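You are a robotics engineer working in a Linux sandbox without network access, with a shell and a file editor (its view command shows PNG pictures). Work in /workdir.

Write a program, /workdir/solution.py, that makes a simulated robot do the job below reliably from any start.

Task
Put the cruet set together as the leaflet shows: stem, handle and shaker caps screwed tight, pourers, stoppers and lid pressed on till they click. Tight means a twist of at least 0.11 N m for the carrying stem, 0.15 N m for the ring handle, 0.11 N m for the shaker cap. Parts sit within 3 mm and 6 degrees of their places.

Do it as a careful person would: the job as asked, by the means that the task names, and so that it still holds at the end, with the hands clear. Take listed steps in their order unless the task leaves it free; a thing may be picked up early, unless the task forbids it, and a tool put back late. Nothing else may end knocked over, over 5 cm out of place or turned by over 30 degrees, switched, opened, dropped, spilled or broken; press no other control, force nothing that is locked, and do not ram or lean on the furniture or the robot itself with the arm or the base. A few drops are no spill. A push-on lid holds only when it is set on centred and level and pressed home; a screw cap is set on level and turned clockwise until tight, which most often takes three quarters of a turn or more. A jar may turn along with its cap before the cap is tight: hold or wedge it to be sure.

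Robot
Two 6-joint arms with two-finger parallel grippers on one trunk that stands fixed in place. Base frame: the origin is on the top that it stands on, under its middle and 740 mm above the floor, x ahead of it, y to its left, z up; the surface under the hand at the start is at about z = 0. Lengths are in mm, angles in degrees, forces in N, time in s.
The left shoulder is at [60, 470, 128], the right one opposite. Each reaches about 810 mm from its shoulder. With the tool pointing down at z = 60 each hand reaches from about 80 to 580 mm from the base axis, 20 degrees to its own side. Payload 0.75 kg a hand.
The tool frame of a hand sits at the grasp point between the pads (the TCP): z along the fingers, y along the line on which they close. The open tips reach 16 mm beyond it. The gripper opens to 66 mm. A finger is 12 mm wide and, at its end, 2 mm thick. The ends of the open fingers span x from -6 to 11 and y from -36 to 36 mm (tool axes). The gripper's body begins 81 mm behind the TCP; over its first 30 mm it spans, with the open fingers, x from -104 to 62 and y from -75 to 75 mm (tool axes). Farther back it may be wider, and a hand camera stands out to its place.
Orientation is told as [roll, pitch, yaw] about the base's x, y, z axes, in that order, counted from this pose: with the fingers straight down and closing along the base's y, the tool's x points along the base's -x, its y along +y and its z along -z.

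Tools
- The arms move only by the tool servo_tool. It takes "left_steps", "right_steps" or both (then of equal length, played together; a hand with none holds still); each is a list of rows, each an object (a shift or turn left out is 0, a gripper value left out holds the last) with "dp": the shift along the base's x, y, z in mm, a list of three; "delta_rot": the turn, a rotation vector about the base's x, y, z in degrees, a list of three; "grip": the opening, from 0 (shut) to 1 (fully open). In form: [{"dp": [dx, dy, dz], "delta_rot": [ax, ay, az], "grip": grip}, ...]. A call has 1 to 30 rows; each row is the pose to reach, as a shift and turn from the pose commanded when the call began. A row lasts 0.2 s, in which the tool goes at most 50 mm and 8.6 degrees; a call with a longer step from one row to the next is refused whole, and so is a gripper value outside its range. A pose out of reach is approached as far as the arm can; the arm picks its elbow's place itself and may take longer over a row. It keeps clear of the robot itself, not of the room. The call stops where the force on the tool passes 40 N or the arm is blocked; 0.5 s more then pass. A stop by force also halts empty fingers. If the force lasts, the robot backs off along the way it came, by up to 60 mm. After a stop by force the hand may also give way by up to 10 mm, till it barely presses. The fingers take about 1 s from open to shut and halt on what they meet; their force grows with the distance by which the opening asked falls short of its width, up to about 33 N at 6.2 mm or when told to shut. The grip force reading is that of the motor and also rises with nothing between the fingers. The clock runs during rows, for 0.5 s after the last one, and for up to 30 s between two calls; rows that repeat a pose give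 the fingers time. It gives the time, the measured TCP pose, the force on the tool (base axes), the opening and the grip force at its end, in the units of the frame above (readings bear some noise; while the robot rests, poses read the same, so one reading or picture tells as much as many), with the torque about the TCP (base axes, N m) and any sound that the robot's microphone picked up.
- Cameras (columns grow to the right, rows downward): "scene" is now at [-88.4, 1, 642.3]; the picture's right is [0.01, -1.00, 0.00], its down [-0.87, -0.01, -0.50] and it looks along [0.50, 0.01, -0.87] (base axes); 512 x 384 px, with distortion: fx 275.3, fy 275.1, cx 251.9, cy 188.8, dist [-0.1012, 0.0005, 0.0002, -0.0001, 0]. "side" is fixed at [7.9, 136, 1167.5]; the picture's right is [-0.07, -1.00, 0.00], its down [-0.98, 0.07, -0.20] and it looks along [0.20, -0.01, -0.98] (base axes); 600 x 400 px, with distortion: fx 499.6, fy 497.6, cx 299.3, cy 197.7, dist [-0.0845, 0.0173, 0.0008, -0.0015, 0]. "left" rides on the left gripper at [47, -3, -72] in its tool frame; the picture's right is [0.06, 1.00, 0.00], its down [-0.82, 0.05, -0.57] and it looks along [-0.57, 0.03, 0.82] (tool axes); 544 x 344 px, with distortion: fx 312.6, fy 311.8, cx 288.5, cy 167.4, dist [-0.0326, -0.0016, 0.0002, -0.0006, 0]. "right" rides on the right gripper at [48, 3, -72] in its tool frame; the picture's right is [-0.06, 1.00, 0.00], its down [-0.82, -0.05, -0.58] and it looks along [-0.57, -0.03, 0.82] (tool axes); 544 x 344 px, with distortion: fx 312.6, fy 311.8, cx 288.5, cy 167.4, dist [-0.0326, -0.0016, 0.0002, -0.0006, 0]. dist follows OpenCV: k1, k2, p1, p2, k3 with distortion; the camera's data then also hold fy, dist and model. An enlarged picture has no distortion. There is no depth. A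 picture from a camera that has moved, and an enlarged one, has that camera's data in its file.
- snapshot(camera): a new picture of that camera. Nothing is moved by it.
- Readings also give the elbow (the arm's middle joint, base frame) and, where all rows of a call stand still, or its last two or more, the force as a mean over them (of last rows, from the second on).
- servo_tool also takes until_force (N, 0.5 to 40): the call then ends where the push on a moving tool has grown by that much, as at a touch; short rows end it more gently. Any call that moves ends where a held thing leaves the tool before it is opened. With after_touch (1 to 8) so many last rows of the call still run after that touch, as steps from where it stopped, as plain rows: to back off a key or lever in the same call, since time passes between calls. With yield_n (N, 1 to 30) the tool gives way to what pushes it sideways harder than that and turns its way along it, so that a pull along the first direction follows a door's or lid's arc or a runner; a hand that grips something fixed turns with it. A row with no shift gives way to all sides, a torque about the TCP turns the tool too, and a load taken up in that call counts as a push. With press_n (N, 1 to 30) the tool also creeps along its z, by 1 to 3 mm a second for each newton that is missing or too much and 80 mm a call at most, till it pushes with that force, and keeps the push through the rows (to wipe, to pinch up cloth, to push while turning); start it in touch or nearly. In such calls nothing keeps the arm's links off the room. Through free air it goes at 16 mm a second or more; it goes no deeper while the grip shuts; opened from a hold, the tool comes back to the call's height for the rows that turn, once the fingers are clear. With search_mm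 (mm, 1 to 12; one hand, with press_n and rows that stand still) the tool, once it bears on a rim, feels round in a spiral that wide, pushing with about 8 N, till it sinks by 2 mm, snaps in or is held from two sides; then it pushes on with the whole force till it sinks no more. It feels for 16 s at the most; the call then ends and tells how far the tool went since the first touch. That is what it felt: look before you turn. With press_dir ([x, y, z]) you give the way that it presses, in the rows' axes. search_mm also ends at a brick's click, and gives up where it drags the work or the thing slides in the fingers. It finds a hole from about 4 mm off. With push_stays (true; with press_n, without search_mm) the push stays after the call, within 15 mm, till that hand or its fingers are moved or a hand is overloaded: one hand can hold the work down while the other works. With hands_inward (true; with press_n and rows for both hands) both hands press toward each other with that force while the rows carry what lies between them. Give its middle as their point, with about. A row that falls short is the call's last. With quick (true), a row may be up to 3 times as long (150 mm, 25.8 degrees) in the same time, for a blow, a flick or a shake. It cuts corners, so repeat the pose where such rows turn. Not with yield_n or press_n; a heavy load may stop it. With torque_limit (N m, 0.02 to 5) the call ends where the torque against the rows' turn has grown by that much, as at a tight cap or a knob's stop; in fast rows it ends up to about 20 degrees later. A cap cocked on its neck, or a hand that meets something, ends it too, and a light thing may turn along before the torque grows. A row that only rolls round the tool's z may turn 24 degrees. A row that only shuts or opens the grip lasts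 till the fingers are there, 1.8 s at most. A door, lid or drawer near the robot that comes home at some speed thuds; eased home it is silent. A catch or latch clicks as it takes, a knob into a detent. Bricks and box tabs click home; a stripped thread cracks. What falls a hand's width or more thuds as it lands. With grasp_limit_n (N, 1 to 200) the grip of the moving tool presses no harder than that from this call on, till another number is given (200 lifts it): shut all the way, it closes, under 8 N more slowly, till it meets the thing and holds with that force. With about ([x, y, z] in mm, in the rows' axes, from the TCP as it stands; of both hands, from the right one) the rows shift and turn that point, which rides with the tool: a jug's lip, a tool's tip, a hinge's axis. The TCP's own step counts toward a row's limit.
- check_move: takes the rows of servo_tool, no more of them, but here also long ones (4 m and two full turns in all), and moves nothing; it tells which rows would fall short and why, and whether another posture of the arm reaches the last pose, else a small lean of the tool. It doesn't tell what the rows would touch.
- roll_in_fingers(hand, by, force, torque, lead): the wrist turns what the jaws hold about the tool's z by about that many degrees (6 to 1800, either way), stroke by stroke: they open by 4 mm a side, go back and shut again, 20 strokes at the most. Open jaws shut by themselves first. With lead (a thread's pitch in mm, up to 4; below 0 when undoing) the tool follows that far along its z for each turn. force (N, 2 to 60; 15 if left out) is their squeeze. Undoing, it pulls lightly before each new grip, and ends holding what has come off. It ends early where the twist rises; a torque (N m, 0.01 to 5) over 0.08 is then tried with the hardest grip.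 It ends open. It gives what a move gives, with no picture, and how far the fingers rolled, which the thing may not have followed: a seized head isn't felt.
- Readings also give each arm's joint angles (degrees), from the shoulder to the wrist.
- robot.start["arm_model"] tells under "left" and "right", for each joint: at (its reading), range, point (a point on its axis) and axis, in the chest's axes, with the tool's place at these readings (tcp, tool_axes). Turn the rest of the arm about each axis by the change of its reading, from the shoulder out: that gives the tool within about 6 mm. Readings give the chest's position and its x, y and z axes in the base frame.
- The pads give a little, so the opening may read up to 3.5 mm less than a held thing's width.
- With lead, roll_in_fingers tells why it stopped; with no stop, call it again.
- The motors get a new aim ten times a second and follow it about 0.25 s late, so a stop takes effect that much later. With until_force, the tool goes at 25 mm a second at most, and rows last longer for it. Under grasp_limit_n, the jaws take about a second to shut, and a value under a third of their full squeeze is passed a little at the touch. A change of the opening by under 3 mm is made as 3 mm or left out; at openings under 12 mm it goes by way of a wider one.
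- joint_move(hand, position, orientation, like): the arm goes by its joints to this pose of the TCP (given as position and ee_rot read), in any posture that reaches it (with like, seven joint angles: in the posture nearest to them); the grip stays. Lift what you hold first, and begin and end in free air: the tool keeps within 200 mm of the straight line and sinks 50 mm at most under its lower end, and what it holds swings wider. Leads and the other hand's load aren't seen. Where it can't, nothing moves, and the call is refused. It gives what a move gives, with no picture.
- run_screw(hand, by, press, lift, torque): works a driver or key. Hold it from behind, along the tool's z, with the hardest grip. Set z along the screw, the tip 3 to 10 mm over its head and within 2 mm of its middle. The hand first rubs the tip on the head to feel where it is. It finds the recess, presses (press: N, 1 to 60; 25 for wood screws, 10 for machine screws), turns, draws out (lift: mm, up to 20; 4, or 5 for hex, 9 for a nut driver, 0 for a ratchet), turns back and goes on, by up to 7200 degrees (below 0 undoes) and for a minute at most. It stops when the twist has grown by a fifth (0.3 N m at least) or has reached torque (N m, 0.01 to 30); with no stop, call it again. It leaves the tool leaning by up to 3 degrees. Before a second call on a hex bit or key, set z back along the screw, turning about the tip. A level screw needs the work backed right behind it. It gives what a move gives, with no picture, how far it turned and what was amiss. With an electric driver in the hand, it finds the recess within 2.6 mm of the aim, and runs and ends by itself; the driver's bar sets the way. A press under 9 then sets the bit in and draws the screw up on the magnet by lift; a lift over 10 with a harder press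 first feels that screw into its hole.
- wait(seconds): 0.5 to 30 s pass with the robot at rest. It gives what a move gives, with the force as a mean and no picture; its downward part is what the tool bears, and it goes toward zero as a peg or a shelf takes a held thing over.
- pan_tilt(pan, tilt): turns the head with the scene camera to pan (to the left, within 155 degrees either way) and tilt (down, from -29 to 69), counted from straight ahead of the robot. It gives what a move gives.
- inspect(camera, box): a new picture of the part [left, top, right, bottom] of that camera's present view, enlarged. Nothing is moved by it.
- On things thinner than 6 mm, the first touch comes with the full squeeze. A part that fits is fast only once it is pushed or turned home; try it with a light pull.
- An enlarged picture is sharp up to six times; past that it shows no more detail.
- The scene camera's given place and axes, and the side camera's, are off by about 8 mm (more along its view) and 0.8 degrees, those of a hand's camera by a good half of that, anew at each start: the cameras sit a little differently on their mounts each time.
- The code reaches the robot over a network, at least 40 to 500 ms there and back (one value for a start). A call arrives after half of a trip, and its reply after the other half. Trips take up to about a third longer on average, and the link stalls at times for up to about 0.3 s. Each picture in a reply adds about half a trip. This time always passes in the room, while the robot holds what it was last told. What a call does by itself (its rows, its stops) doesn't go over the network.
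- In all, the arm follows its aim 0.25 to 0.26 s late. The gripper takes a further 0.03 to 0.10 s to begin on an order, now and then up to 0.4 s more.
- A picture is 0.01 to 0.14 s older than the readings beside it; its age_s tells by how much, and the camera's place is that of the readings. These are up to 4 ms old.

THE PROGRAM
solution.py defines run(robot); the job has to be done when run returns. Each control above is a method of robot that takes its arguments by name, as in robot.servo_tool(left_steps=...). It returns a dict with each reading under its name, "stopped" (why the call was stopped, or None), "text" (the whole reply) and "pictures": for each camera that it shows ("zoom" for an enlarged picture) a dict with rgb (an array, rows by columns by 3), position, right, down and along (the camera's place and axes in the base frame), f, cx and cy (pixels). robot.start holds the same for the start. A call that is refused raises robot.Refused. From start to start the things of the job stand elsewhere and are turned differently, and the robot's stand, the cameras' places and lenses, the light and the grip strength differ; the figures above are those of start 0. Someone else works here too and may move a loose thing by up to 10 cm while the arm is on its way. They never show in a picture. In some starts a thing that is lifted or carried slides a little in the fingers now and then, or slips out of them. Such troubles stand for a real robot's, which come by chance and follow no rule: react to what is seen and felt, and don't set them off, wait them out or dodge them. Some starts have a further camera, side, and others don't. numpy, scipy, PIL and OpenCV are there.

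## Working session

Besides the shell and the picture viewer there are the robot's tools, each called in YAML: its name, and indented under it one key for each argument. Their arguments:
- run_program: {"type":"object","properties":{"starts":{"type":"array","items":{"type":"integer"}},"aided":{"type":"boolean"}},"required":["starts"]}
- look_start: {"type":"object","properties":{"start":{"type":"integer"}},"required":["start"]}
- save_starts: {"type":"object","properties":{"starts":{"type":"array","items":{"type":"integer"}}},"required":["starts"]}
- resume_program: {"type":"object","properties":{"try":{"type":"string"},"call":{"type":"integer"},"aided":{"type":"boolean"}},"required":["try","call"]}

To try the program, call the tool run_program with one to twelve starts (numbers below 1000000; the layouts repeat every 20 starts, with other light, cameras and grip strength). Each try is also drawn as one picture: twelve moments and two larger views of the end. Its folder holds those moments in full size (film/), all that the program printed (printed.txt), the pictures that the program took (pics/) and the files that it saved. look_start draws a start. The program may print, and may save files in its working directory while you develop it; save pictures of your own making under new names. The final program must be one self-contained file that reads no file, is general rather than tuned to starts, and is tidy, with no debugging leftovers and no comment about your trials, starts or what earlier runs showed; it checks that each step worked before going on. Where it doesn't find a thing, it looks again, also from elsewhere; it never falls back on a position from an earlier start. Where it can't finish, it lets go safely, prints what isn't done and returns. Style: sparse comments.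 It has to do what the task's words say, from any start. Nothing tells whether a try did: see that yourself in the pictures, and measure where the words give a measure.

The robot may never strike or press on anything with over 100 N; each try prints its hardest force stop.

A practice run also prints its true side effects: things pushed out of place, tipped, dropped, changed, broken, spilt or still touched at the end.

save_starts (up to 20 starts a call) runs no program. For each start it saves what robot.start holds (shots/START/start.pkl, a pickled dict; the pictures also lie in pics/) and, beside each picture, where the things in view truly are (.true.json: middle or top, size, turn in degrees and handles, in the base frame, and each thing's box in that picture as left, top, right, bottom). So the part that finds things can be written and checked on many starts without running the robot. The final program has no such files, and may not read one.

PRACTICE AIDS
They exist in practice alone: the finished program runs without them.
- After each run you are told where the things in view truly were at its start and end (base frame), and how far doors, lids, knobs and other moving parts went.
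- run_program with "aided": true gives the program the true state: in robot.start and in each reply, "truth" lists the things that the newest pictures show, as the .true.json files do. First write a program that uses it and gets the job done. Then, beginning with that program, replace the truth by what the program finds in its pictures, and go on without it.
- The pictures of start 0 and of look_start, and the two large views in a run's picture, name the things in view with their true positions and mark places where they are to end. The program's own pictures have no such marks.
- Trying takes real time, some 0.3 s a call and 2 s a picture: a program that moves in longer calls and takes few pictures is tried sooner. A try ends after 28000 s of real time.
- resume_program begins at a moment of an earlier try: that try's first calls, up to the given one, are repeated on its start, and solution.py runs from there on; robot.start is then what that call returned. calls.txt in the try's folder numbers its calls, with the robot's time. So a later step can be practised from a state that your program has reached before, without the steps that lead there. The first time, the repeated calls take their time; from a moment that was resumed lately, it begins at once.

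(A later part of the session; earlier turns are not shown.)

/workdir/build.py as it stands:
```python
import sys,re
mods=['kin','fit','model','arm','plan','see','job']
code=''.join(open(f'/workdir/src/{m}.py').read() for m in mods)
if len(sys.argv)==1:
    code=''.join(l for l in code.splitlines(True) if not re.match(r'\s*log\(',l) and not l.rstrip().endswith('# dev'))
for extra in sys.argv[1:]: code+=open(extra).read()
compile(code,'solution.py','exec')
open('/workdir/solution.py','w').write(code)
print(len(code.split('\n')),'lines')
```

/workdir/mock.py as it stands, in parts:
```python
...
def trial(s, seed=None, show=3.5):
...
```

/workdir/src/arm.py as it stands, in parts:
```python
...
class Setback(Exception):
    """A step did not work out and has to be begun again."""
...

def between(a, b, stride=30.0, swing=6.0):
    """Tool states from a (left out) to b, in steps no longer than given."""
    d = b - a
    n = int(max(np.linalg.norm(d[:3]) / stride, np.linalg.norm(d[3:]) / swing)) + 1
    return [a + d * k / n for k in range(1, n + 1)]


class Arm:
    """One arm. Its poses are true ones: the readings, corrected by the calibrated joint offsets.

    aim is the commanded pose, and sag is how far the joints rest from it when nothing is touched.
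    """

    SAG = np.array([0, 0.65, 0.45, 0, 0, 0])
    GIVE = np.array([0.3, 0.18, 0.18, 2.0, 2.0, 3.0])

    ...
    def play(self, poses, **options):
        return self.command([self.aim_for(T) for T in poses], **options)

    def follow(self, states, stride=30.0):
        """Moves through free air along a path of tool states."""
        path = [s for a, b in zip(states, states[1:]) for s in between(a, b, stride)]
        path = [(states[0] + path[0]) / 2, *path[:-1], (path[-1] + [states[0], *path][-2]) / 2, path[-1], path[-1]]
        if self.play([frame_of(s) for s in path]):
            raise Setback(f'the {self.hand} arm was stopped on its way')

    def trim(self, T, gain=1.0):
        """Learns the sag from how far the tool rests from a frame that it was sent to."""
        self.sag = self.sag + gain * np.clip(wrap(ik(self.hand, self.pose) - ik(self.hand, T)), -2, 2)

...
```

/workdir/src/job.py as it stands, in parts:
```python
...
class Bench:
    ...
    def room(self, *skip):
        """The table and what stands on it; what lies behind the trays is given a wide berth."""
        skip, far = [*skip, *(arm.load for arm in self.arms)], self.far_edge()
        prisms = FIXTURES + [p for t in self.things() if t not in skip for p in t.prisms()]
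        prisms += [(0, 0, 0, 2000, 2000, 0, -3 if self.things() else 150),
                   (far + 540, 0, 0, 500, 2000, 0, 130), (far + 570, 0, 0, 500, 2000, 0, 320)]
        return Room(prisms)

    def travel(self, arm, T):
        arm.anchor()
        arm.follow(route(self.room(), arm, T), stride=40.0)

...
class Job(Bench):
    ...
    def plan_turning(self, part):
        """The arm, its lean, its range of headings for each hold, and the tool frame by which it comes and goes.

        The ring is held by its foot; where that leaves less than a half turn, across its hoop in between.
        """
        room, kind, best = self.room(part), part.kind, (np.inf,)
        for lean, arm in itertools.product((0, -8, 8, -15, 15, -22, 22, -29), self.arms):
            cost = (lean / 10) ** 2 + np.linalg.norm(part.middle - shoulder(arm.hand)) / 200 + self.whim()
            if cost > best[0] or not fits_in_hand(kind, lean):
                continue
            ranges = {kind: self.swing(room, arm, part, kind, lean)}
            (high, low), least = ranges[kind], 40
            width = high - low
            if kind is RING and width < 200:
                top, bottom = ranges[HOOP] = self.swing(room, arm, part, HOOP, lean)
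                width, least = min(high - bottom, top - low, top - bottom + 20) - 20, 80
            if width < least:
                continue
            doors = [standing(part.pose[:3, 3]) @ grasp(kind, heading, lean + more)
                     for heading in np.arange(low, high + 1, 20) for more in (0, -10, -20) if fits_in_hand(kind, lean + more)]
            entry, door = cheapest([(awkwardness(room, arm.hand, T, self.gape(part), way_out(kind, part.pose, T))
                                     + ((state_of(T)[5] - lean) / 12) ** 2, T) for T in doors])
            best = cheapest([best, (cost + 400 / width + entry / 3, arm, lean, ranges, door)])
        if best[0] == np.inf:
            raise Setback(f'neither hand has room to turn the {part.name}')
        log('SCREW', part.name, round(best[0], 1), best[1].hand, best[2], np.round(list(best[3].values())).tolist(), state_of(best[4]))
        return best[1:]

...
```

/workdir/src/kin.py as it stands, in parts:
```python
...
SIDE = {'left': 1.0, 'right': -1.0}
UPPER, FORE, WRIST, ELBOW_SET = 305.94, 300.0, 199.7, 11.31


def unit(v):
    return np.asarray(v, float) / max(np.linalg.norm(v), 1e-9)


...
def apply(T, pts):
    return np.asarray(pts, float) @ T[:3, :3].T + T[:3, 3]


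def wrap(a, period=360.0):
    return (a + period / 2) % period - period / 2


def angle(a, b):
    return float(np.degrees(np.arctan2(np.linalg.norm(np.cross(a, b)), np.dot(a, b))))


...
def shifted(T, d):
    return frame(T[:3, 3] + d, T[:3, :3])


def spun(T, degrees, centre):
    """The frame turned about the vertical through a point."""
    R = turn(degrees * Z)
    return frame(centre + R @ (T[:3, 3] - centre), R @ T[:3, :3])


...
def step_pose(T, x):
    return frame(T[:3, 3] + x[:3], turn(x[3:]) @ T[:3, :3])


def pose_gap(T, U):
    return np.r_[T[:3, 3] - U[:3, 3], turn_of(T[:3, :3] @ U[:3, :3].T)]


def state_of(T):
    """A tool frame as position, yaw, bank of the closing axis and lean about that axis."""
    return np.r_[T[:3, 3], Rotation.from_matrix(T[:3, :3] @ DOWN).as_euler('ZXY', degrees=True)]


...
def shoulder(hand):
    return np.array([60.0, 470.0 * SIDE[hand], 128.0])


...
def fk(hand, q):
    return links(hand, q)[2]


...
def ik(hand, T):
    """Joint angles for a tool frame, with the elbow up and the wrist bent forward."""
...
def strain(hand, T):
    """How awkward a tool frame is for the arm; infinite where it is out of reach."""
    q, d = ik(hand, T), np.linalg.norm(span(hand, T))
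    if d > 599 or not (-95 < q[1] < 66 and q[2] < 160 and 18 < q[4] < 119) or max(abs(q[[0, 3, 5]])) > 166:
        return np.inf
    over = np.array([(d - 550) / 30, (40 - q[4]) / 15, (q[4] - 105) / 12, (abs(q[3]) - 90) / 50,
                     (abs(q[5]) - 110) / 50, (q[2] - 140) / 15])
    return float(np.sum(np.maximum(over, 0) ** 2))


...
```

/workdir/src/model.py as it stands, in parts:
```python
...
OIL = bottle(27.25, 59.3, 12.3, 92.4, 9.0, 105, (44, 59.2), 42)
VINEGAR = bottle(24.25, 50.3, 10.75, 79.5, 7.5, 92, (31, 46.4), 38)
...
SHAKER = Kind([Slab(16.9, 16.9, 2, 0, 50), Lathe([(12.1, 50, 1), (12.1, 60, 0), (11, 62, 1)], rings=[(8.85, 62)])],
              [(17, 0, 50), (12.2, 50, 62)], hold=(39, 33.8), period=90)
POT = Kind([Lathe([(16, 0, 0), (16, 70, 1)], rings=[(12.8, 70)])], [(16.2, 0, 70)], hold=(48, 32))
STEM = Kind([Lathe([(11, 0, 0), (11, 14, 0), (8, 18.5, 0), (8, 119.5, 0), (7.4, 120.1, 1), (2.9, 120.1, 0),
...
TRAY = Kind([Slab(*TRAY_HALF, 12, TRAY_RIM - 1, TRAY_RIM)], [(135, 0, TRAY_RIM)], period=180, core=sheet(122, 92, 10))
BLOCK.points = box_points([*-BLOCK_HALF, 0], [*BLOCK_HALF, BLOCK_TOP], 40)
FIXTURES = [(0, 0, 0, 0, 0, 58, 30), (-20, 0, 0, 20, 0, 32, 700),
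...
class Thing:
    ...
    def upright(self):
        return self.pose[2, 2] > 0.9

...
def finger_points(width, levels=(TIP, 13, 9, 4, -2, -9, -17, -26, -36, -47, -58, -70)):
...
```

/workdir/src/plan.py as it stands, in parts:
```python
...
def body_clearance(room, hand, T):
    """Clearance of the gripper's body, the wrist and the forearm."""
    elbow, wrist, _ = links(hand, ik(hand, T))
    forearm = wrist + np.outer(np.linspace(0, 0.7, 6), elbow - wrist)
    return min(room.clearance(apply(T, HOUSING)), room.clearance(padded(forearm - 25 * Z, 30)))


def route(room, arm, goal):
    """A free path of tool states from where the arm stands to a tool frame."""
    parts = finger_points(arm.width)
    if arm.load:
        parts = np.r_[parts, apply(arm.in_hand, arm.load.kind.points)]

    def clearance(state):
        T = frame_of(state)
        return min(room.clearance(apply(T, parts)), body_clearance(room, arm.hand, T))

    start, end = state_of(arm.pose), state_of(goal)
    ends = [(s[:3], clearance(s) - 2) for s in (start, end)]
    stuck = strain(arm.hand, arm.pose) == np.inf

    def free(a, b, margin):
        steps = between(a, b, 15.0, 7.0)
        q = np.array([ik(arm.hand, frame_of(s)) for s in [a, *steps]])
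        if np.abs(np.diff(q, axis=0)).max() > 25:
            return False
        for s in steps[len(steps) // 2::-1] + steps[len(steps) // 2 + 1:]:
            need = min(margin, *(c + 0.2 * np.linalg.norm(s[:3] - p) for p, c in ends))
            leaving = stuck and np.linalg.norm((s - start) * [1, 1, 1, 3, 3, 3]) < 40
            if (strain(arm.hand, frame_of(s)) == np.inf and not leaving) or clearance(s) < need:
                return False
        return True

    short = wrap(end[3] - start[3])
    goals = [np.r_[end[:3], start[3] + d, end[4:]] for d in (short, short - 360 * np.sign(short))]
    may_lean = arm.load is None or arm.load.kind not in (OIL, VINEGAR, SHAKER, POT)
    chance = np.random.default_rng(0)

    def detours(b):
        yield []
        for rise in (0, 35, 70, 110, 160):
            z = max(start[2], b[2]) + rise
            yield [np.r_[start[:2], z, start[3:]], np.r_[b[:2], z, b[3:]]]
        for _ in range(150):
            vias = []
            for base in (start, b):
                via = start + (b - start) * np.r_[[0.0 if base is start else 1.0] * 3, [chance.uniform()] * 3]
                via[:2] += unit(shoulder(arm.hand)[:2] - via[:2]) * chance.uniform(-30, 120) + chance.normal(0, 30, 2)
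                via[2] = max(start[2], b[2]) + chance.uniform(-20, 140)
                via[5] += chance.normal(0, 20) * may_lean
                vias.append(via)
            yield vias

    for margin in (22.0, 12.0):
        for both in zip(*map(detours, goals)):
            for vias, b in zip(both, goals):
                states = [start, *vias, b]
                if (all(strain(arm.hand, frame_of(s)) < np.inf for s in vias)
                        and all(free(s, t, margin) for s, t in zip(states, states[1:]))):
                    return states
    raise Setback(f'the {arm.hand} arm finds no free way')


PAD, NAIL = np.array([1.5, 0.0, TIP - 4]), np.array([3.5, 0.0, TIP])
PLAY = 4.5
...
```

```bash
cd /workdir; sed -i 's/hold=(39, 33.8), period=90/hold=(43, 33.8), period=90/; s/hold=(48, 32))/hold=(57, 32))/' src/model.py; sed -i 's|cost = (lean / 10) \*\* 2 + np.linalg.norm(part.middle|cost = (lean / 5) ** 2 + np.linalg.norm(part.middle|' src/job.py; python3 build.py src/devhook.py; cat > tmp/m2.py <<'E'
import mock,pickle
ld=mock.load
def load():
    G=ld(); r0=G['route']
    def route(room,arm,goal):
        try: return r0(room,arm,goal)
        except G['Setback']:
            so=G['state_of']; print('  FAIL',arm.hand,arm.load and arm.load.name,so(arm.pose),G['ik'](arm.hand,arm.pose),'->',so(goal),G['ik'](arm.hand,goal),round(G['body_clearance'](room,arm.hand,arm.pose)),round(G['body_clearance'](room,arm.hand,goal))); raise KeyError
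    G['route']=route; return G
mock.load=load
mock.traceback.format_exc=lambda:''
for s in (0,5,8,13,14,15,16): mock.trial(s,show=8)
E
python3 - < tmp/m2.py | grep -v '^$' | cut -c1-400
```

```text
1856 lines
  FAIL left salt shaker [204.5 257.4  87.    3.   -0.   30. ] [ 40.3   2.  121.6  20.4  79.9  35.5] -> [ 188.  -98.  112. -176.    0.   30.] [ 87.2  53.5  31.3 -30.1  95.  -91.6] 30 24
0 None t=472 calls=219 pics=123 cpu=7 
  FAIL left salt shaker [203.3 260.   86.3  -0.   -0.   35. ] [ 39.2   5.1 119.8  21.4  84.   31.4] -> [ 204.7  -74.2  111.3 -171.     0.    35. ] [ 86.8  48.   43.7 -34.8  91.9 -84.3] 30 25
5 None t=509 calls=231 pics=124 cpu=11 
  FAIL right vinegar stopper [ 308.4 -294.2   54.2 -140.    -9.     3. ] [ 29.1  -0.7 127.   11.8  53.  162.3] -> [ 156.9 -110.   164.1 -162.    -0.    93. ] [107.3  16.1 129.  -92.3  92.  -34.9] 30 30
8 None t=440 calls=198 pics=109 cpu=9 vinegar stopper(r,93) 3+3+3
  FAIL left pot [249.  185.7 102.6 -30.   -0.   15. ] [ 53.   10.2 102.8   5.9  80.9  21.4] -> [ 304.5  -30.1  127.6 -164.     0.    15. ] [ 69.3  43.7  43.1 -15.   91.9 -95.4] 30 30
13 None t=677 calls=337 pics=181 cpu=9 oil pourer(l,45) 2+46+1; vinegar stopper(r,-87) 8+0+4; SCREW salt cap 7.5 r lean -8 [170]; SCREW pepper cap 7.2 r lean -8 [200]
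  FAIL left None [276.2  33.6 139.9  36.    0.   87. ] [40.2 41.3 81.8 79.8 99.8 55.7] -> [239.6   9.5 191.7 180.    0.    0. ] [  68.7   28.4   56.2   -0.    95.4 -111.3] 18 30
14 None t=419 calls=182 pics=100 cpu=5 vinegar pourer(r,63) 0+13+0
  FAIL left pepper cap [ 243.8 -178.5   52.5   84.    -0.    30. ] [ 70.5  56.4  37.1  14.4  59.7 150.2] -> [266.2 111.1 117.5 161.    0.   30. ] [  71.1    3.2  113.3  -31.7   48.6 -109.7] 30 30
15 None t=624 calls=293 pics=163 cpu=7 oil pourer(l,-75) 6+7+1; pepper shaker(l,-50) 17+1+0; SCREW salt cap 7.9 l lean -8 [150]
  FAIL left salt shaker [185.1 249.9  88.5   1.   -0.  -30. ] [ 83.5 -15.6 140.5 -36.1  57.7 105. ] -> [189.8 -83.5 113.5 -12.    0.  -30. ] [ 86.6  39.2  57.8 -29.7  76.3  80. ] 30 24
16 None t=486 calls=222 pics=123 cpu=8 oil stopper(l,87) 2+98+1; vinegar stopper(r,-81) 7+0+2; salt shaker(l,-30) 6+0+3
```

```bash
cd /workdir; python3 - <<'E'
def cut(path,a,b,new):
    s=open(path).read(); i=s.index(a); j=s.index(b,i); open(path,'w').write(s[:i]+new+s[j:])
def sub(path, a, b):
    s=open(path).read(); assert s.count(a)==1, (path,a,s.count(a)); open(path,'w').write(s.replace(a,b))
cut('src/arm.py','def between(','class Arm:','''def between(hand, a, b, stride, swing):
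    """Tool frames along the line from one set of joint angles (left out) to another, in steps no longer than given."""
    rough = [fk(hand, q) for q in np.linspace(a, b, 6)]
    gaps = np.array([pose_gap(T, U) for T, U in zip(rough, rough[1:])]).reshape(-1, 2, 3)
    n = int(5 * (np.linalg.norm(gaps, axis=2) / [stride, swing]).max()) + 1
    return [fk(hand, q) for q in np.linspace(a, b, n + 1)[1:]]


''')
cut('src/arm.py','    def follow(','    def trim(','''    def follow(self, postures):
        """Moves through free air along a path of joint angles, starting and ending gently."""
        path = [fk(self.hand, postures[0])]
        path += [T for a, b in zip(postures, postures[1:]) for T in between(self.hand, a, b, 38.0, 7.5)]
        first, last = (step_pose(T, pose_gap(U, T) / 2) for T, U in (path[:2], path[-2:]))
        if self.play([first, *path[1:-1], last, path[-1], path[-1]]):
            raise Setback(f'the {self.hand} arm was stopped on its way')

''')
sub('src/arm.py','self.play([first, *path[1:-1], last, path[-1], path[-1]])','self.play([first, *path[1:-1], last, path[-1], path[-1]])')
cut('src/plan.py','def route(','PAD, NAIL','''def route(room, arm, goal):
    """A free path of joint angles from where the arm stands to a tool frame; open vessels are kept upright."""
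    hand, start, parts = arm.hand, arm.pose, finger_points(arm.width)
    if arm.load:
        parts = np.r_[parts, apply(arm.in_hand, arm.load.kind.points)]

    def clearance(T):
        return min(room.clearance(apply(T, parts)), body_clearance(room, hand, T))

    def tilt(T):
        return angle((T @ arm.in_hand)[:3, 2], Z) if arm.load and arm.load.kind in VESSELS else 0

    ends, most_tilt = [(T[:3, 3], clearance(T) - 2) for T in (start, goal)], max(25, tilt(start) + 5, tilt(goal) + 5)

    def free(a, b, margin):
        steps = between(hand, a, b, 15.0, 7.0)
        for T in steps[len(steps) // 2::-1] + steps[len(steps) // 2 + 1:]:
            need = min(margin, *(c + 0.2 * np.linalg.norm(T[:3, 3] - p) for p, c in ends))
            if tilt(T) > most_tilt or clearance(T) < need:
                return False
        return True

    def raised(T, z):
        return shifted(T, (z - T[2, 3]) * Z)

    def detours():
        top, chance = max(start[2, 3], goal[2, 3]), np.random.default_rng(0)
        yield []
        for rise in (0, 35, 70, 110):
            yield [raised(T, top + rise) for T in (start, goal)]
        spin = wrap(state_of(goal)[3] - state_of(start)[3])
        for k in range(400):
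            whole, vias = spin - 360 * np.sign(spin) * (k % 2), []
            for T, share in zip((start, start, goal, goal), np.sort(chance.uniform(size=4)) * [0, 1, 1, 0] - [0, 0, 1, 0]):
                away = chance.uniform() * (share != 0)
                T = spun(raised(T, top + chance.uniform(-30, 130)), share * whole, T[:3, 3])
                inward = unit((shoulder(hand) - T[:3, 3]) * [1, 1, 0]) * chance.uniform(-20, 40 + 150 * away)
                vias.append(step_pose(T, np.r_[inward, chance.normal(0, 8, 3)]))
            yield vias if k > 60 else vias[::3]

    for margin in (22.0, 12.0):
        for vias in detours():
            path = [ik(hand, start), *(np.clip(ik(hand, T), *JOINT_RANGE) for T in vias), ik(hand, goal)]
            if all(free(a, b, margin) for a, b in zip(path, path[1:])):
                return path
    raise Setback(f'the {hand} arm finds no free way')


''')
sub('src/kin.py',"UPPER, FORE, WRIST, ELBOW_SET = 305.94, 300.0, 199.7, 11.31\n","UPPER, FORE, WRIST, ELBOW_SET = 305.94, 300.0, 199.7, 11.31\nJOINT_RANGE = np.array([[-166, -95, 28.5, -166, 18, -166], [166, 66, 160, 166, 119, 166]])\n")
sub('src/kin.py',"    if d > 599 or not (-95 < q[1] < 66 and q[2] < 160 and 18 < q[4] < 119) or max(abs(q[[0, 3, 5]])) > 166:\n","    if np.any(q != np.clip(q, *JOINT_RANGE)):\n")
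sub('src/model.py',"BLOCK.points =","VESSELS = (OIL, VINEGAR, SHAKER, POT)\nBLOCK.points =")
sub('src/job.py',"arm.follow(route(self.room(), arm, T), stride=40.0)","arm.follow(route(self.room(), arm, T))")
E
python3 build.py src/devhook.py; (echo "import mock
for s in range(0,20,2): mock.trial(s,show=8)" | python3 - > tmp/o1.txt 2>&1 &) ; echo "import mock
for s in range(1,20,2): mock.trial(s,show=8)" | timeout 550 python3 - > tmp/o2.txt 2>&1; sleep 15; cat tmp/o1.txt tmp/o2.txt | cut -c1-400
```

```text
1852 lines
0 None t=958 calls=469 pics=235 cpu=31 !!the left arm finds no free way; SCREW salt cap 6.9 r lean -8 [170]; SCREW pepper cap 7.5 r lean -8 [170]
2 None t=946 calls=471 pics=228 cpu=7 oil pourer(l,45) 2+29+1; vinegar stopper(r,93) 3+4+3; SCREW salt cap 7.8 l lean -8 [170]; SCREW pepper cap 7.7 r lean 8 [150]
4 None t=953 calls=483 pics=234 cpu=7 SCREW salt cap 7.4 l lean -8 [170]; SCREW pepper cap 7.3 r lean -8 [170]; ring(r,15) 1+5+2; SCREW ring 15.3 r lean -15 [160, 120]
6 None t=918 calls=456 pics=227 cpu=7 SCREW salt cap 7.5 l lean -8 [160]; SCREW pepper cap 7.0 r lean -8 [170]
8 None t=972 calls=470 pics=226 cpu=14 vinegar stopper(r,93) 3+3+3; SCREW salt cap 7.4 r lean 8 [170]; SCREW pepper cap 7.0 r lean 8 [180]
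10 None t=1009 calls=468 pics=227 cpu=12 vinegar stopper(r,-81) 7+0+2; SCREW salt cap 7.1 l lean -8 [170]; SCREW pepper cap 7.0 r lean -8 [170]
12 None t=909 calls=449 pics=226 cpu=7 SCREW salt cap 7.2 l lean -8 [170]; SCREW pepper cap 6.8 r lean -8 [200]
14 None t=935 calls=459 pics=227 cpu=16 vinegar pourer(r,63) 0+13+0; salt shaker(l,30) 4+0+5; SCREW salt cap 7.4 r lean -8 [160]; SCREW pepper cap 7.3 r lean -8 [170]
16 None t=973 calls=473 pics=235 cpu=24 oil stopper(l,87) 2+98+1; vinegar stopper(r,-81) 7+0+2; salt shaker(l,-30) 6+0+3; SCREW salt cap 7.2 r lean -8 [160]; SCREW pepper cap 7.2 r lean -8 [170]; !!the right arm finds no free way
18 None t=938 calls=457 pics=227 cpu=17 vinegar pourer(r,63) 0+12+0; SCREW salt cap 7.3 r lean -8 [170]; SCREW pepper cap 7.4 r lean -8 [180]
1 None t=928 calls=458 pics=226 cpu=8 vinegar stopper(r,-81) 7+0+2; SCREW salt cap 7.4 l lean -8 [170]; SCREW pepper cap 6.7 r lean -8 [200]
3 None t=999 calls=466 pics=226 cpu=10 vinegar pourer(r,63) 0+13+0; vinegar stopper(r,-81) 7+0+2; SCREW salt cap 7.0 l lean -8 [170]; SCREW pepper cap 7.0 r lean -8 [180]
5 None t=1028 calls=496 pics=259 cpu=67 !!the left arm finds no free way; !!the left arm finds no free way; !!the left arm finds no free way; salt shaker(l,30) 4+1+4; !!the left arm finds no free way; SCREW salt cap 7.1 r lean -8 [170]; SCREW pepper cap 7.7 r lean -8 [160]
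7 None t=922 calls=453 pics=226 cpu=7 vinegar stopper(r,81) 1+4+4; SCREW salt cap 7.5 l lean -8 [170]; SCREW pepper cap 6.6 r lean -8 [200]
9 None t=941 calls=456 pics=226 cpu=17 vinegar pourer(r,-75) 6+3+0; salt shaker(l,-25) 4+1+11; SCREW salt cap 7.1 r lean -8 [170]; SCREW pepper cap 7.4 r lean -8 [170]
11 None t=948 calls=467 pics=228 cpu=8 vinegar stopper(r,-81) 7+0+2; SCREW salt cap 7.4 l lean -8 [170]; SCREW pepper cap 7.0 r lean -8 [170]
13 None t=916 calls=451 pics=226 cpu=9 oil pourer(l,45) 2+46+1; vinegar stopper(r,-87) 8+0+4; SCREW salt cap 7.5 r lean -8 [170]; SCREW pepper cap 7.2 r lean -8 [200]; ring(r,25) 3+5+2
15 None t=940 calls=453 pics=224 cpu=16 oil pourer(l,-75) 6+7+1; pepper shaker(l,-50) 17+1+0; SCREW salt cap 7.9 l lean -8 [150]; SCREW pepper cap 6.6 l lean -8 [210]
17 None t=908 calls=455 pics=227 cpu=7 SCREW salt cap 7.7 l lean -8 [160]; SCREW pepper cap 7.0 r lean -8 [180]
19 None t=917 calls=453 pics=226 cpu=8 SCREW salt cap 7.5 l lean -8 [170]; SCREW pepper cap 6.6 r lean -8 [200]
```

```bash
cd /workdir; sed -i 's/max(25, tilt(start) + 5, tilt(goal) + 5)/max(45, tilt(start) + 5, tilt(goal) + 5)/' src/plan.py; python3 build.py src/devhook.py; sed -i 's/for s in (0,5,8,13,14,15,16)/for s in (0,5,16)/' tmp/m2.py; python3 - < tmp/m2.py | grep -v '^$' | cut -c1-300
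```

```text
1852 lines
  FAIL left salt shaker [204.5 257.4  87.    3.   -0.   30. ] [ 40.3   2.  121.6  20.4  79.9  35.5] -> [ 188.  -98.  112. -176.    0.   30.] [ 87.2  53.5  31.3 -30.1  95.  -91.6] 30 24
0 None t=469 calls=216 pics=123 cpu=17 
  FAIL left salt shaker [203.3 260.   86.3  -0.   -0.   35. ] [ 39.2   5.1 119.8  21.4  84.   31.4] -> [ 204.7  -74.2  111.3 -171.     0.    35. ] [ 86.8  48.   43.7 -34.8  91.9 -84.3] 30 25
5 None t=510 calls=229 pics=124 cpu=22 
16 None t=973 calls=472 pics=228 cpu=22 oil stopper(l,87) 2+98+1; vinegar stopper(r,-81) 7+0+2; salt shaker(l,-30) 6+0+3; SCREW salt cap 7.2 r lean -8 [160]; SCREW pepper cap 7.2 r lean -8 [170]
```

```bash
cd /workdir; python3 - <<'E'
def cut(path,a,b,new):
    s=open(path).read(); i=s.index(a); j=s.index(b,i); open(path,'w').write(s[:i]+new+s[j:])
cut('src/plan.py','    def free(a, b, margin):','PAD, NAIL','''    def free(a, b, margin):
        steps = between(hand, a, b, 15.0, 7.0)
        for T in steps[::-1]:
            need = min(margin, *(c + 0.2 * np.linalg.norm(T[:3, 3] - p) for p, c in ends))
            if tilt(T) > most_tilt or clearance(T) < need:
                return False
        return True

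    first, last = ik(hand, start), ik(hand, goal)
    for rise in (None, 0, 35, 70, 110):
        vias = [] if rise is None else [shifted(T, (max(start[2, 3], goal[2, 3]) + rise - T[2, 3]) * Z) for T in (start, goal)]
        path = [first, *(np.clip(ik(hand, T), *JOINT_RANGE) for T in vias), last]
        if all(free(a, b, 22.0) for a, b in zip(path, path[1:])):
            return path
    path = explore(first, last, lambda a, b: free(a, b, 20.0)) or explore(first, last, lambda a, b: free(a, b, 12.0))
    if not path:
        raise Setback(f'the {hand} arm finds no free way')
    return path


def explore(first, last, free, tries=700):
    """Grows random trees of postures from both ends till they meet; returns the shortened path, if any."""
    chance, weight = np.random.default_rng(), np.array([3, 3, 2, 1, 1, 0.7])
    low = np.maximum(np.minimum(first, last) - [25, 40, 10, 35, 25, 35], JOINT_RANGE[0])
    high = np.minimum(np.maximum(first, last) + [25, 10, 50, 35, 25, 35], JOINT_RANGE[1])
    trees = [[[first]], [[last]]]

    def grow(tree, q):
        branch = min(tree, key=lambda b: np.linalg.norm((b[-1] - q) * weight))
        for step in np.linspace(branch[-1], q, 2 + int(np.linalg.norm((branch[-1] - q) * weight) / 25))[1:]:
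            if not free(branch[-1], step):
                return branch, False
            branch = branch + [step]
            tree.append(branch)
        return branch, True

    for k in range(tries):
        one, _ = grow(trees[k % 2], chance.uniform(low, high))
        other, met = grow(trees[1 - k % 2], one[-1])
        if met:
            rest, path = (other + one[::-1]) if k % 2 else (one + other[::-1]), [first]
            while len(rest) > 1:
                rest = rest[next((i for i in range(len(rest) - 1, 1, -1) if free(rest[0], rest[i])), 1):]
                path.append(rest[0])
            return path
    return None


''')
E
python3 build.py src/devhook.py; python3 - < tmp/m2.py | grep -v '^$' | cut -c1-300
```

```text
1866 lines
0 None t=942 calls=466 pics=228 cpu=10 SCREW salt cap 6.9 r lean -8 [170]; SCREW pepper cap 7.5 r lean -8 [170]
5 None t=972 calls=472 pics=228 cpu=11 SCREW salt cap 7.1 r lean -8 [170]; SCREW pepper cap 7.7 r lean -8 [160]
16 None t=968 calls=470 pics=228 cpu=10 oil stopper(l,87) 2+98+1; vinegar stopper(r,-81) 7+0+2; salt shaker(l,-30) 6+0+3; SCREW salt cap 7.2 r lean -8 [160]; SCREW pepper cap 7.2 r lean -8 [170]
```

run_program:
  starts: [140,142,153,155]
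  aided: true

```text
start 140: the program ran to its end; ended at 890 s after 566 calls; force stops 0; side effects: none; picture: runs/020_start140/film.png
truly, at the start (base frame, mm): cruet block middle [259.0, -60.0, 23.0], turned 4.0 degrees; oil cruet middle [358.0, 249.0, 57.0], turned -87.0 degrees; vinegar cruet middle [376.0, -329.0, 50.0], turned -82.0 degrees; salt shaker middle [197.0, 257.0, 35.0], turned -87.0 degrees; pepper shaker middle [220.0, -367.0, 35.0], turned -82.0 degrees; toothpick pot middle [203.0, 135.0, 39.0], turned -87.0 degrees; carrying stem middle [377.0, 145.0, 69.0], turned -87.0 degrees; ring handle middle [377.0, -228.0, 34.0], turned -82.0 degrees; oil pourer middle [277.0, 260.0, 24.0], turned -87.0 degrees; oil stopper middle [280.0, 200.0, 15.0], turned -87.0 degrees; vinegar pourer middle [277.0, -315.0, 17.0], turned -122.0 degrees; vinegar stopper middle [320.0, -310.0, 12.0], turned 105.0 degrees; shaker cap middle [200.0, 197.0, 11.0], turned -87.0 degrees; shaker cap middle [211.0, -308.0, 11.0], turned -82.0 degrees; toothpick lid middle [203.0, -247.0, 14.0], turned -82.0 degrees; parts tray middle [296.0, -296.0, 9.0], turned -82.0 degrees
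truly, at the end (base frame, mm): cruet block middle [246.0, -76.0, 23.0], turned 11.0 degrees; oil cruet middle [177.0, -54.0, 66.0], turned -38.0 degrees; vinegar cruet middle [301.0, -29.0, 59.0], turned 152.0 degrees; salt shaker middle [187.0, 264.0, 35.0], turned -86.0 degrees; pepper shaker middle [220.0, -367.0, 35.0], turned -82.0 degrees; toothpick pot middle [197.0, 143.0, 39.0], turned -85.0 degrees; carrying stem middle [239.0, -41.0, 100.0], turned -151.0 degrees; ring handle middle [377.0, -228.0, 34.0], turned -82.0 degrees; oil pourer middle [177.0, -53.0, 125.0], turned 180.0 degrees; oil stopper middle [177.0, -53.0, 140.0], turned -119.0 degrees; vinegar pourer middle [301.0, -29.0, 112.0], turned -52.0 degrees; vinegar stopper middle [301.0, -29.0, 127.0], turned -55.0 degrees; shaker cap middle [192.0, 204.0, 11.0], turned -86.0 degrees; shaker cap middle [211.0, -308.0, 11.0], turned -82.0 degrees; toothpick lid middle [202.0, -247.0, 14.0], turned -82.0 degrees; parts tray middle [296.0, -296.0, 9.0], turned -82.0 degrees
Setback: the oil stopper does not go into its place
Setback: neither arm can bring the salt shaker to its place
Setback: neither arm can bring the salt shaker to its place
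Setback: neither arm can bring the salt shaker to its place
Setback: neither arm can bring the salt shaker to its place
Setback: neither arm can bring the salt shaker to its place
Setback: neither arm can bring the salt shaker to its place
Setback: neither arm can bring the salt shaker to its place
Not done: salt shaker, pepper shaker, salt cap, pepper cap, pot, lid, ring

start 142: the program ran to its end; ended at 3105 s after 1570 calls; force stops 0; side effects: none; picture: runs/020_start142/film.png
truly, at the start (base frame, mm): cruet block middle [350.0, -39.0, 23.0], turned -152.0 degrees; oil cruet middle [466.0, 252.0, 57.0], turned -91.0 degrees; vinegar cruet middle [455.0, -345.0, 50.0], turned -90.0 degrees; salt shaker middle [306.0, 269.0, 35.0], turned -91.0 degrees; pepper shaker middle [295.0, -360.0, 35.0], turned -90.0 degrees; toothpick pot middle [305.0, 147.0, 39.0], turned -91.0 degrees; carrying stem middle [480.0, 147.0, 69.0], turned -91.0 degrees; ring handle middle [470.0, -245.0, 34.0], turned -90.0 degrees; oil pourer middle [361.0, 276.0, 17.0], turned -141.0 degrees; oil stopper middle [420.0, 181.0, 12.0], turned 107.0 degrees; vinegar pourer middle [375.0, -360.0, 24.0], turned -90.0 degrees; vinegar stopper middle [427.0, -278.0, 12.0], turned 34.0 degrees; shaker cap middle [306.0, 209.0, 11.0], turned -91.0 degrees; shaker cap middle [295.0, -300.0, 11.0], turned -90.0 degrees; toothpick lid middle [295.0, -238.0, 14.0], turned -90.0 degrees; parts tray middle [391.0, 208.0, 9.0], turned -91.0 degrees
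truly, at the end (base frame, mm): cruet block middle [342.0, -27.0, 23.0], turned -152.0 degrees; oil cruet middle [415.0, -30.0, 66.0], turned -90.0 degrees; vinegar cruet middle [303.0, -88.0, 59.0], turned -15.0 degrees; salt shaker middle [385.0, 33.0, 44.0], turned -64.0 degrees; pepper shaker middle [268.0, -29.0, 44.0], turned 28.0 degrees; toothpick pot middle [326.0, 2.0, 48.0], turned 62.0 degrees; carrying stem middle [359.0, -59.0, 100.0], turned -154.0 degrees; ring handle middle [359.0, -59.0, 185.0], turned -71.0 degrees; oil pourer middle [415.0, -30.0, 125.0], turned 131.0 degrees; oil stopper middle [415.0, -30.0, 140.0], turned 91.0 degrees; vinegar pourer middle [303.0, -88.0, 112.0], turned -16.0 degrees; vinegar stopper middle [303.0, -88.0, 127.0], turned -131.0 degrees; shaker cap middle [385.0, 33.0, 73.0], turned 164.0 degrees; shaker cap middle [268.0, -29.0, 72.0], turned -96.0 degrees; toothpick lid middle [326.0, 2.0, 85.0], turned 86.0 degrees; parts tray middle [370.0, -304.0, 9.0], turned -90.0 degrees
Setback: the oil stopper is not where it was seen
Setback: the oil stopper does not go into its place
Setback: the vinegar stopper does not go into its place
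Setback: the salt shaker does not go into its place
Setback: the salt shaker does not go into its place
Setback: the salt shaker cannot be set down as it is held
Setback: the ring is not where it was seen
Setback: the ring is not where it was seen
Setback: the ring is not where it was seen
Setback: the ring is not where it was seen
Setback: the ring is not where it was seen
Setback: the ring is not where it was seen
Setback: the ring is not where it was seen
Not done: ring

start 153: the program ran to its end; ended at 873 s after 464 calls; force stops 0; side effects: none; picture: runs/020_start153/film.png
truly, at the start (base frame, mm): cruet block middle [325.0, 0.0, 23.0], turned -29.0 degrees; oil cruet middle [405.0, 295.0, 57.0], turned -90.0 degrees; vinegar cruet middle [405.0, -295.0, 50.0], turned -90.0 degrees; salt shaker middle [245.0, 310.0, 35.0], turned -90.0 degrees; pepper shaker middle [245.0, -310.0, 35.0], turned -90.0 degrees; toothpick pot middle [245.0, 188.0, 39.0], turned -90.0 degrees; carrying stem middle [420.0, 190.0, 69.0], turned -90.0 degrees; ring handle middle [420.0, -195.0, 34.0], turned -90.0 degrees; oil pourer middle [298.0, 314.0, 17.0], turned -122.0 degrees; oil stopper middle [385.0, 239.0, 12.0], turned -94.0 degrees; vinegar pourer middle [325.0, -310.0, 24.0], turned -90.0 degrees; vinegar stopper middle [364.0, -219.0, 12.0], turned 3.0 degrees; shaker cap middle [245.0, 250.0, 11.0], turned -90.0 degrees; shaker cap middle [245.0, -250.0, 11.0], turned -90.0 degrees; toothpick lid middle [245.0, -188.0, 14.0], turned -90.0 degrees; parts tray middle [330.0, -250.0, 9.0], turned -90.0 degrees
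truly, at the end (base frame, mm): cruet block middle [324.0, 18.0, 23.0], turned -25.0 degrees; oil cruet middle [282.0, 77.0, 66.0], turned 20.0 degrees; vinegar cruet middle [397.0, 25.0, 59.0], turned 95.0 degrees; salt shaker middle [242.0, 307.0, 35.0], turned -105.0 degrees; pepper shaker middle [245.0, -310.0, 35.0], turned -90.0 degrees; toothpick pot middle [241.0, 192.0, 39.0], turned -90.0 degrees; carrying stem middle [339.0, 50.0, 100.0], turned 158.0 degrees; ring handle middle [420.0, -195.0, 34.0], turned -90.0 degrees; oil pourer middle [280.0, 325.0, 17.0], turned 151.0 degrees; oil stopper middle [383.0, 241.0, 12.0], turned -33.0 degrees; vinegar pourer middle [325.0, -310.0, 24.0], turned -90.0 degrees; vinegar stopper middle [364.0, -217.0, 12.0], turned 109.0 degrees; shaker cap middle [241.0, 254.0, 11.0], turned -91.0 degrees; shaker cap middle [245.0, -250.0, 11.0], turned -90.0 degrees; toothpick lid middle [245.0, -188.0, 14.0], turned -90.0 degrees; parts tray middle [326.0, 253.0, 9.0], turned -91.0 degrees
Setback: the oil cruet is not where it was seen
Setback: the oil cruet is not where it was seen
Setback: the oil cruet is not where it was seen
Setback: the oil cruet is not where it was seen
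Setback: the oil cruet is not where it was seen
Setback: the oil cruet is not where it was seen
Setback: the oil cruet is not where it was seen
Not done: oil pourer, vinegar pourer, oil stopper, vinegar stopper, salt shaker, pepper shaker, salt cap, pepper cap, pot, lid, ring

start 155: the program ran to its end; ended at 1683 s after 816 calls; force stops 0; side effects: none; picture: runs/020_start155/film.png
truly, at the start (base frame, mm): cruet block middle [325.0, 56.0, 23.0], turned 161.0 degrees; oil cruet middle [403.0, 305.0, 57.0], turned 42.0 degrees; vinegar cruet middle [397.0, -249.0, 50.0], turned -96.0 degrees; salt shaker middle [245.0, 360.0, 35.0], turned -90.0 degrees; pepper shaker middle [236.0, -246.0, 35.0], turned -96.0 degrees; toothpick pot middle [245.0, 238.0, 39.0], turned -90.0 degrees; carrying stem middle [420.0, 240.0, 69.0], turned -90.0 degrees; ring handle middle [423.0, -151.0, 34.0], turned -96.0 degrees; oil pourer middle [298.0, 379.0, 17.0], turned 116.0 degrees; oil stopper middle [326.0, 271.0, 12.0], turned -21.0 degrees; vinegar pourer middle [315.0, -255.0, 24.0], turned -96.0 degrees; vinegar stopper middle [320.0, -215.0, 12.0], turned 18.0 degrees; shaker cap middle [245.0, 300.0, 11.0], turned -90.0 degrees; shaker cap middle [243.0, -186.0, 11.0], turned -96.0 degrees; toothpick lid middle [249.0, -125.0, 14.0], turned -96.0 degrees; parts tray middle [330.0, 300.0, 9.0], turned -90.0 degrees
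truly, at the end (base frame, mm): cruet block middle [317.0, 59.0, 23.0], turned 157.0 degrees; oil cruet middle [361.0, 2.0, 66.0], turned 14.0 degrees; vinegar cruet middle [245.0, 51.0, 59.0], turned 31.0 degrees; salt shaker middle [391.0, 64.0, 44.0], turned 67.0 degrees; pepper shaker middle [231.0, -249.0, 35.0], turned -97.0 degrees; toothpick pot middle [239.0, 242.0, 39.0], turned -90.0 degrees; carrying stem middle [303.0, 26.0, 100.0], turned 143.0 degrees; ring handle middle [419.0, -157.0, 34.0], turned -97.0 degrees; oil pourer middle [361.0, 2.0, 125.0], turned 35.0 degrees; oil stopper middle [361.0, 2.0, 140.0], turned 117.0 degrees; vinegar pourer middle [245.0, 51.0, 112.0], turned -59.0 degrees; vinegar stopper middle [245.0, 51.0, 127.0], turned -94.0 degrees; shaker cap middle [239.0, 304.0, 11.0], turned -90.0 degrees; shaker cap middle [239.0, -190.0, 11.0], turned -97.0 degrees; toothpick lid middle [247.0, -128.0, 14.0], turned -97.0 degrees; parts tray middle [324.0, 303.0, 9.0], turned -90.0 degrees
Setback: the stem is not where it was seen
Setback: the oil cruet is not where it was seen
Setback: the oil cruet is not where it was seen
Setback: the oil cruet is not where it was seen
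Setback: the oil pourer does not go into its place
Setback: the oil stopper does not go into its place
Setback: neither arm can bring the pepper shaker to its place
Setback: neither arm can bring the pepper shaker to its place
Setback: neither arm can bring the pepper shaker to its place
Setback: neither arm can bring the pepper shaker to its place
Setback: neither arm can bring the pepper shaker to its place
Setback: neither arm can bring the pepper shaker to its place
Setback: neither arm can bring the pepper shaker to its place
Not done: pepper shaker, salt cap, pepper cap, pot, lid, ring
```

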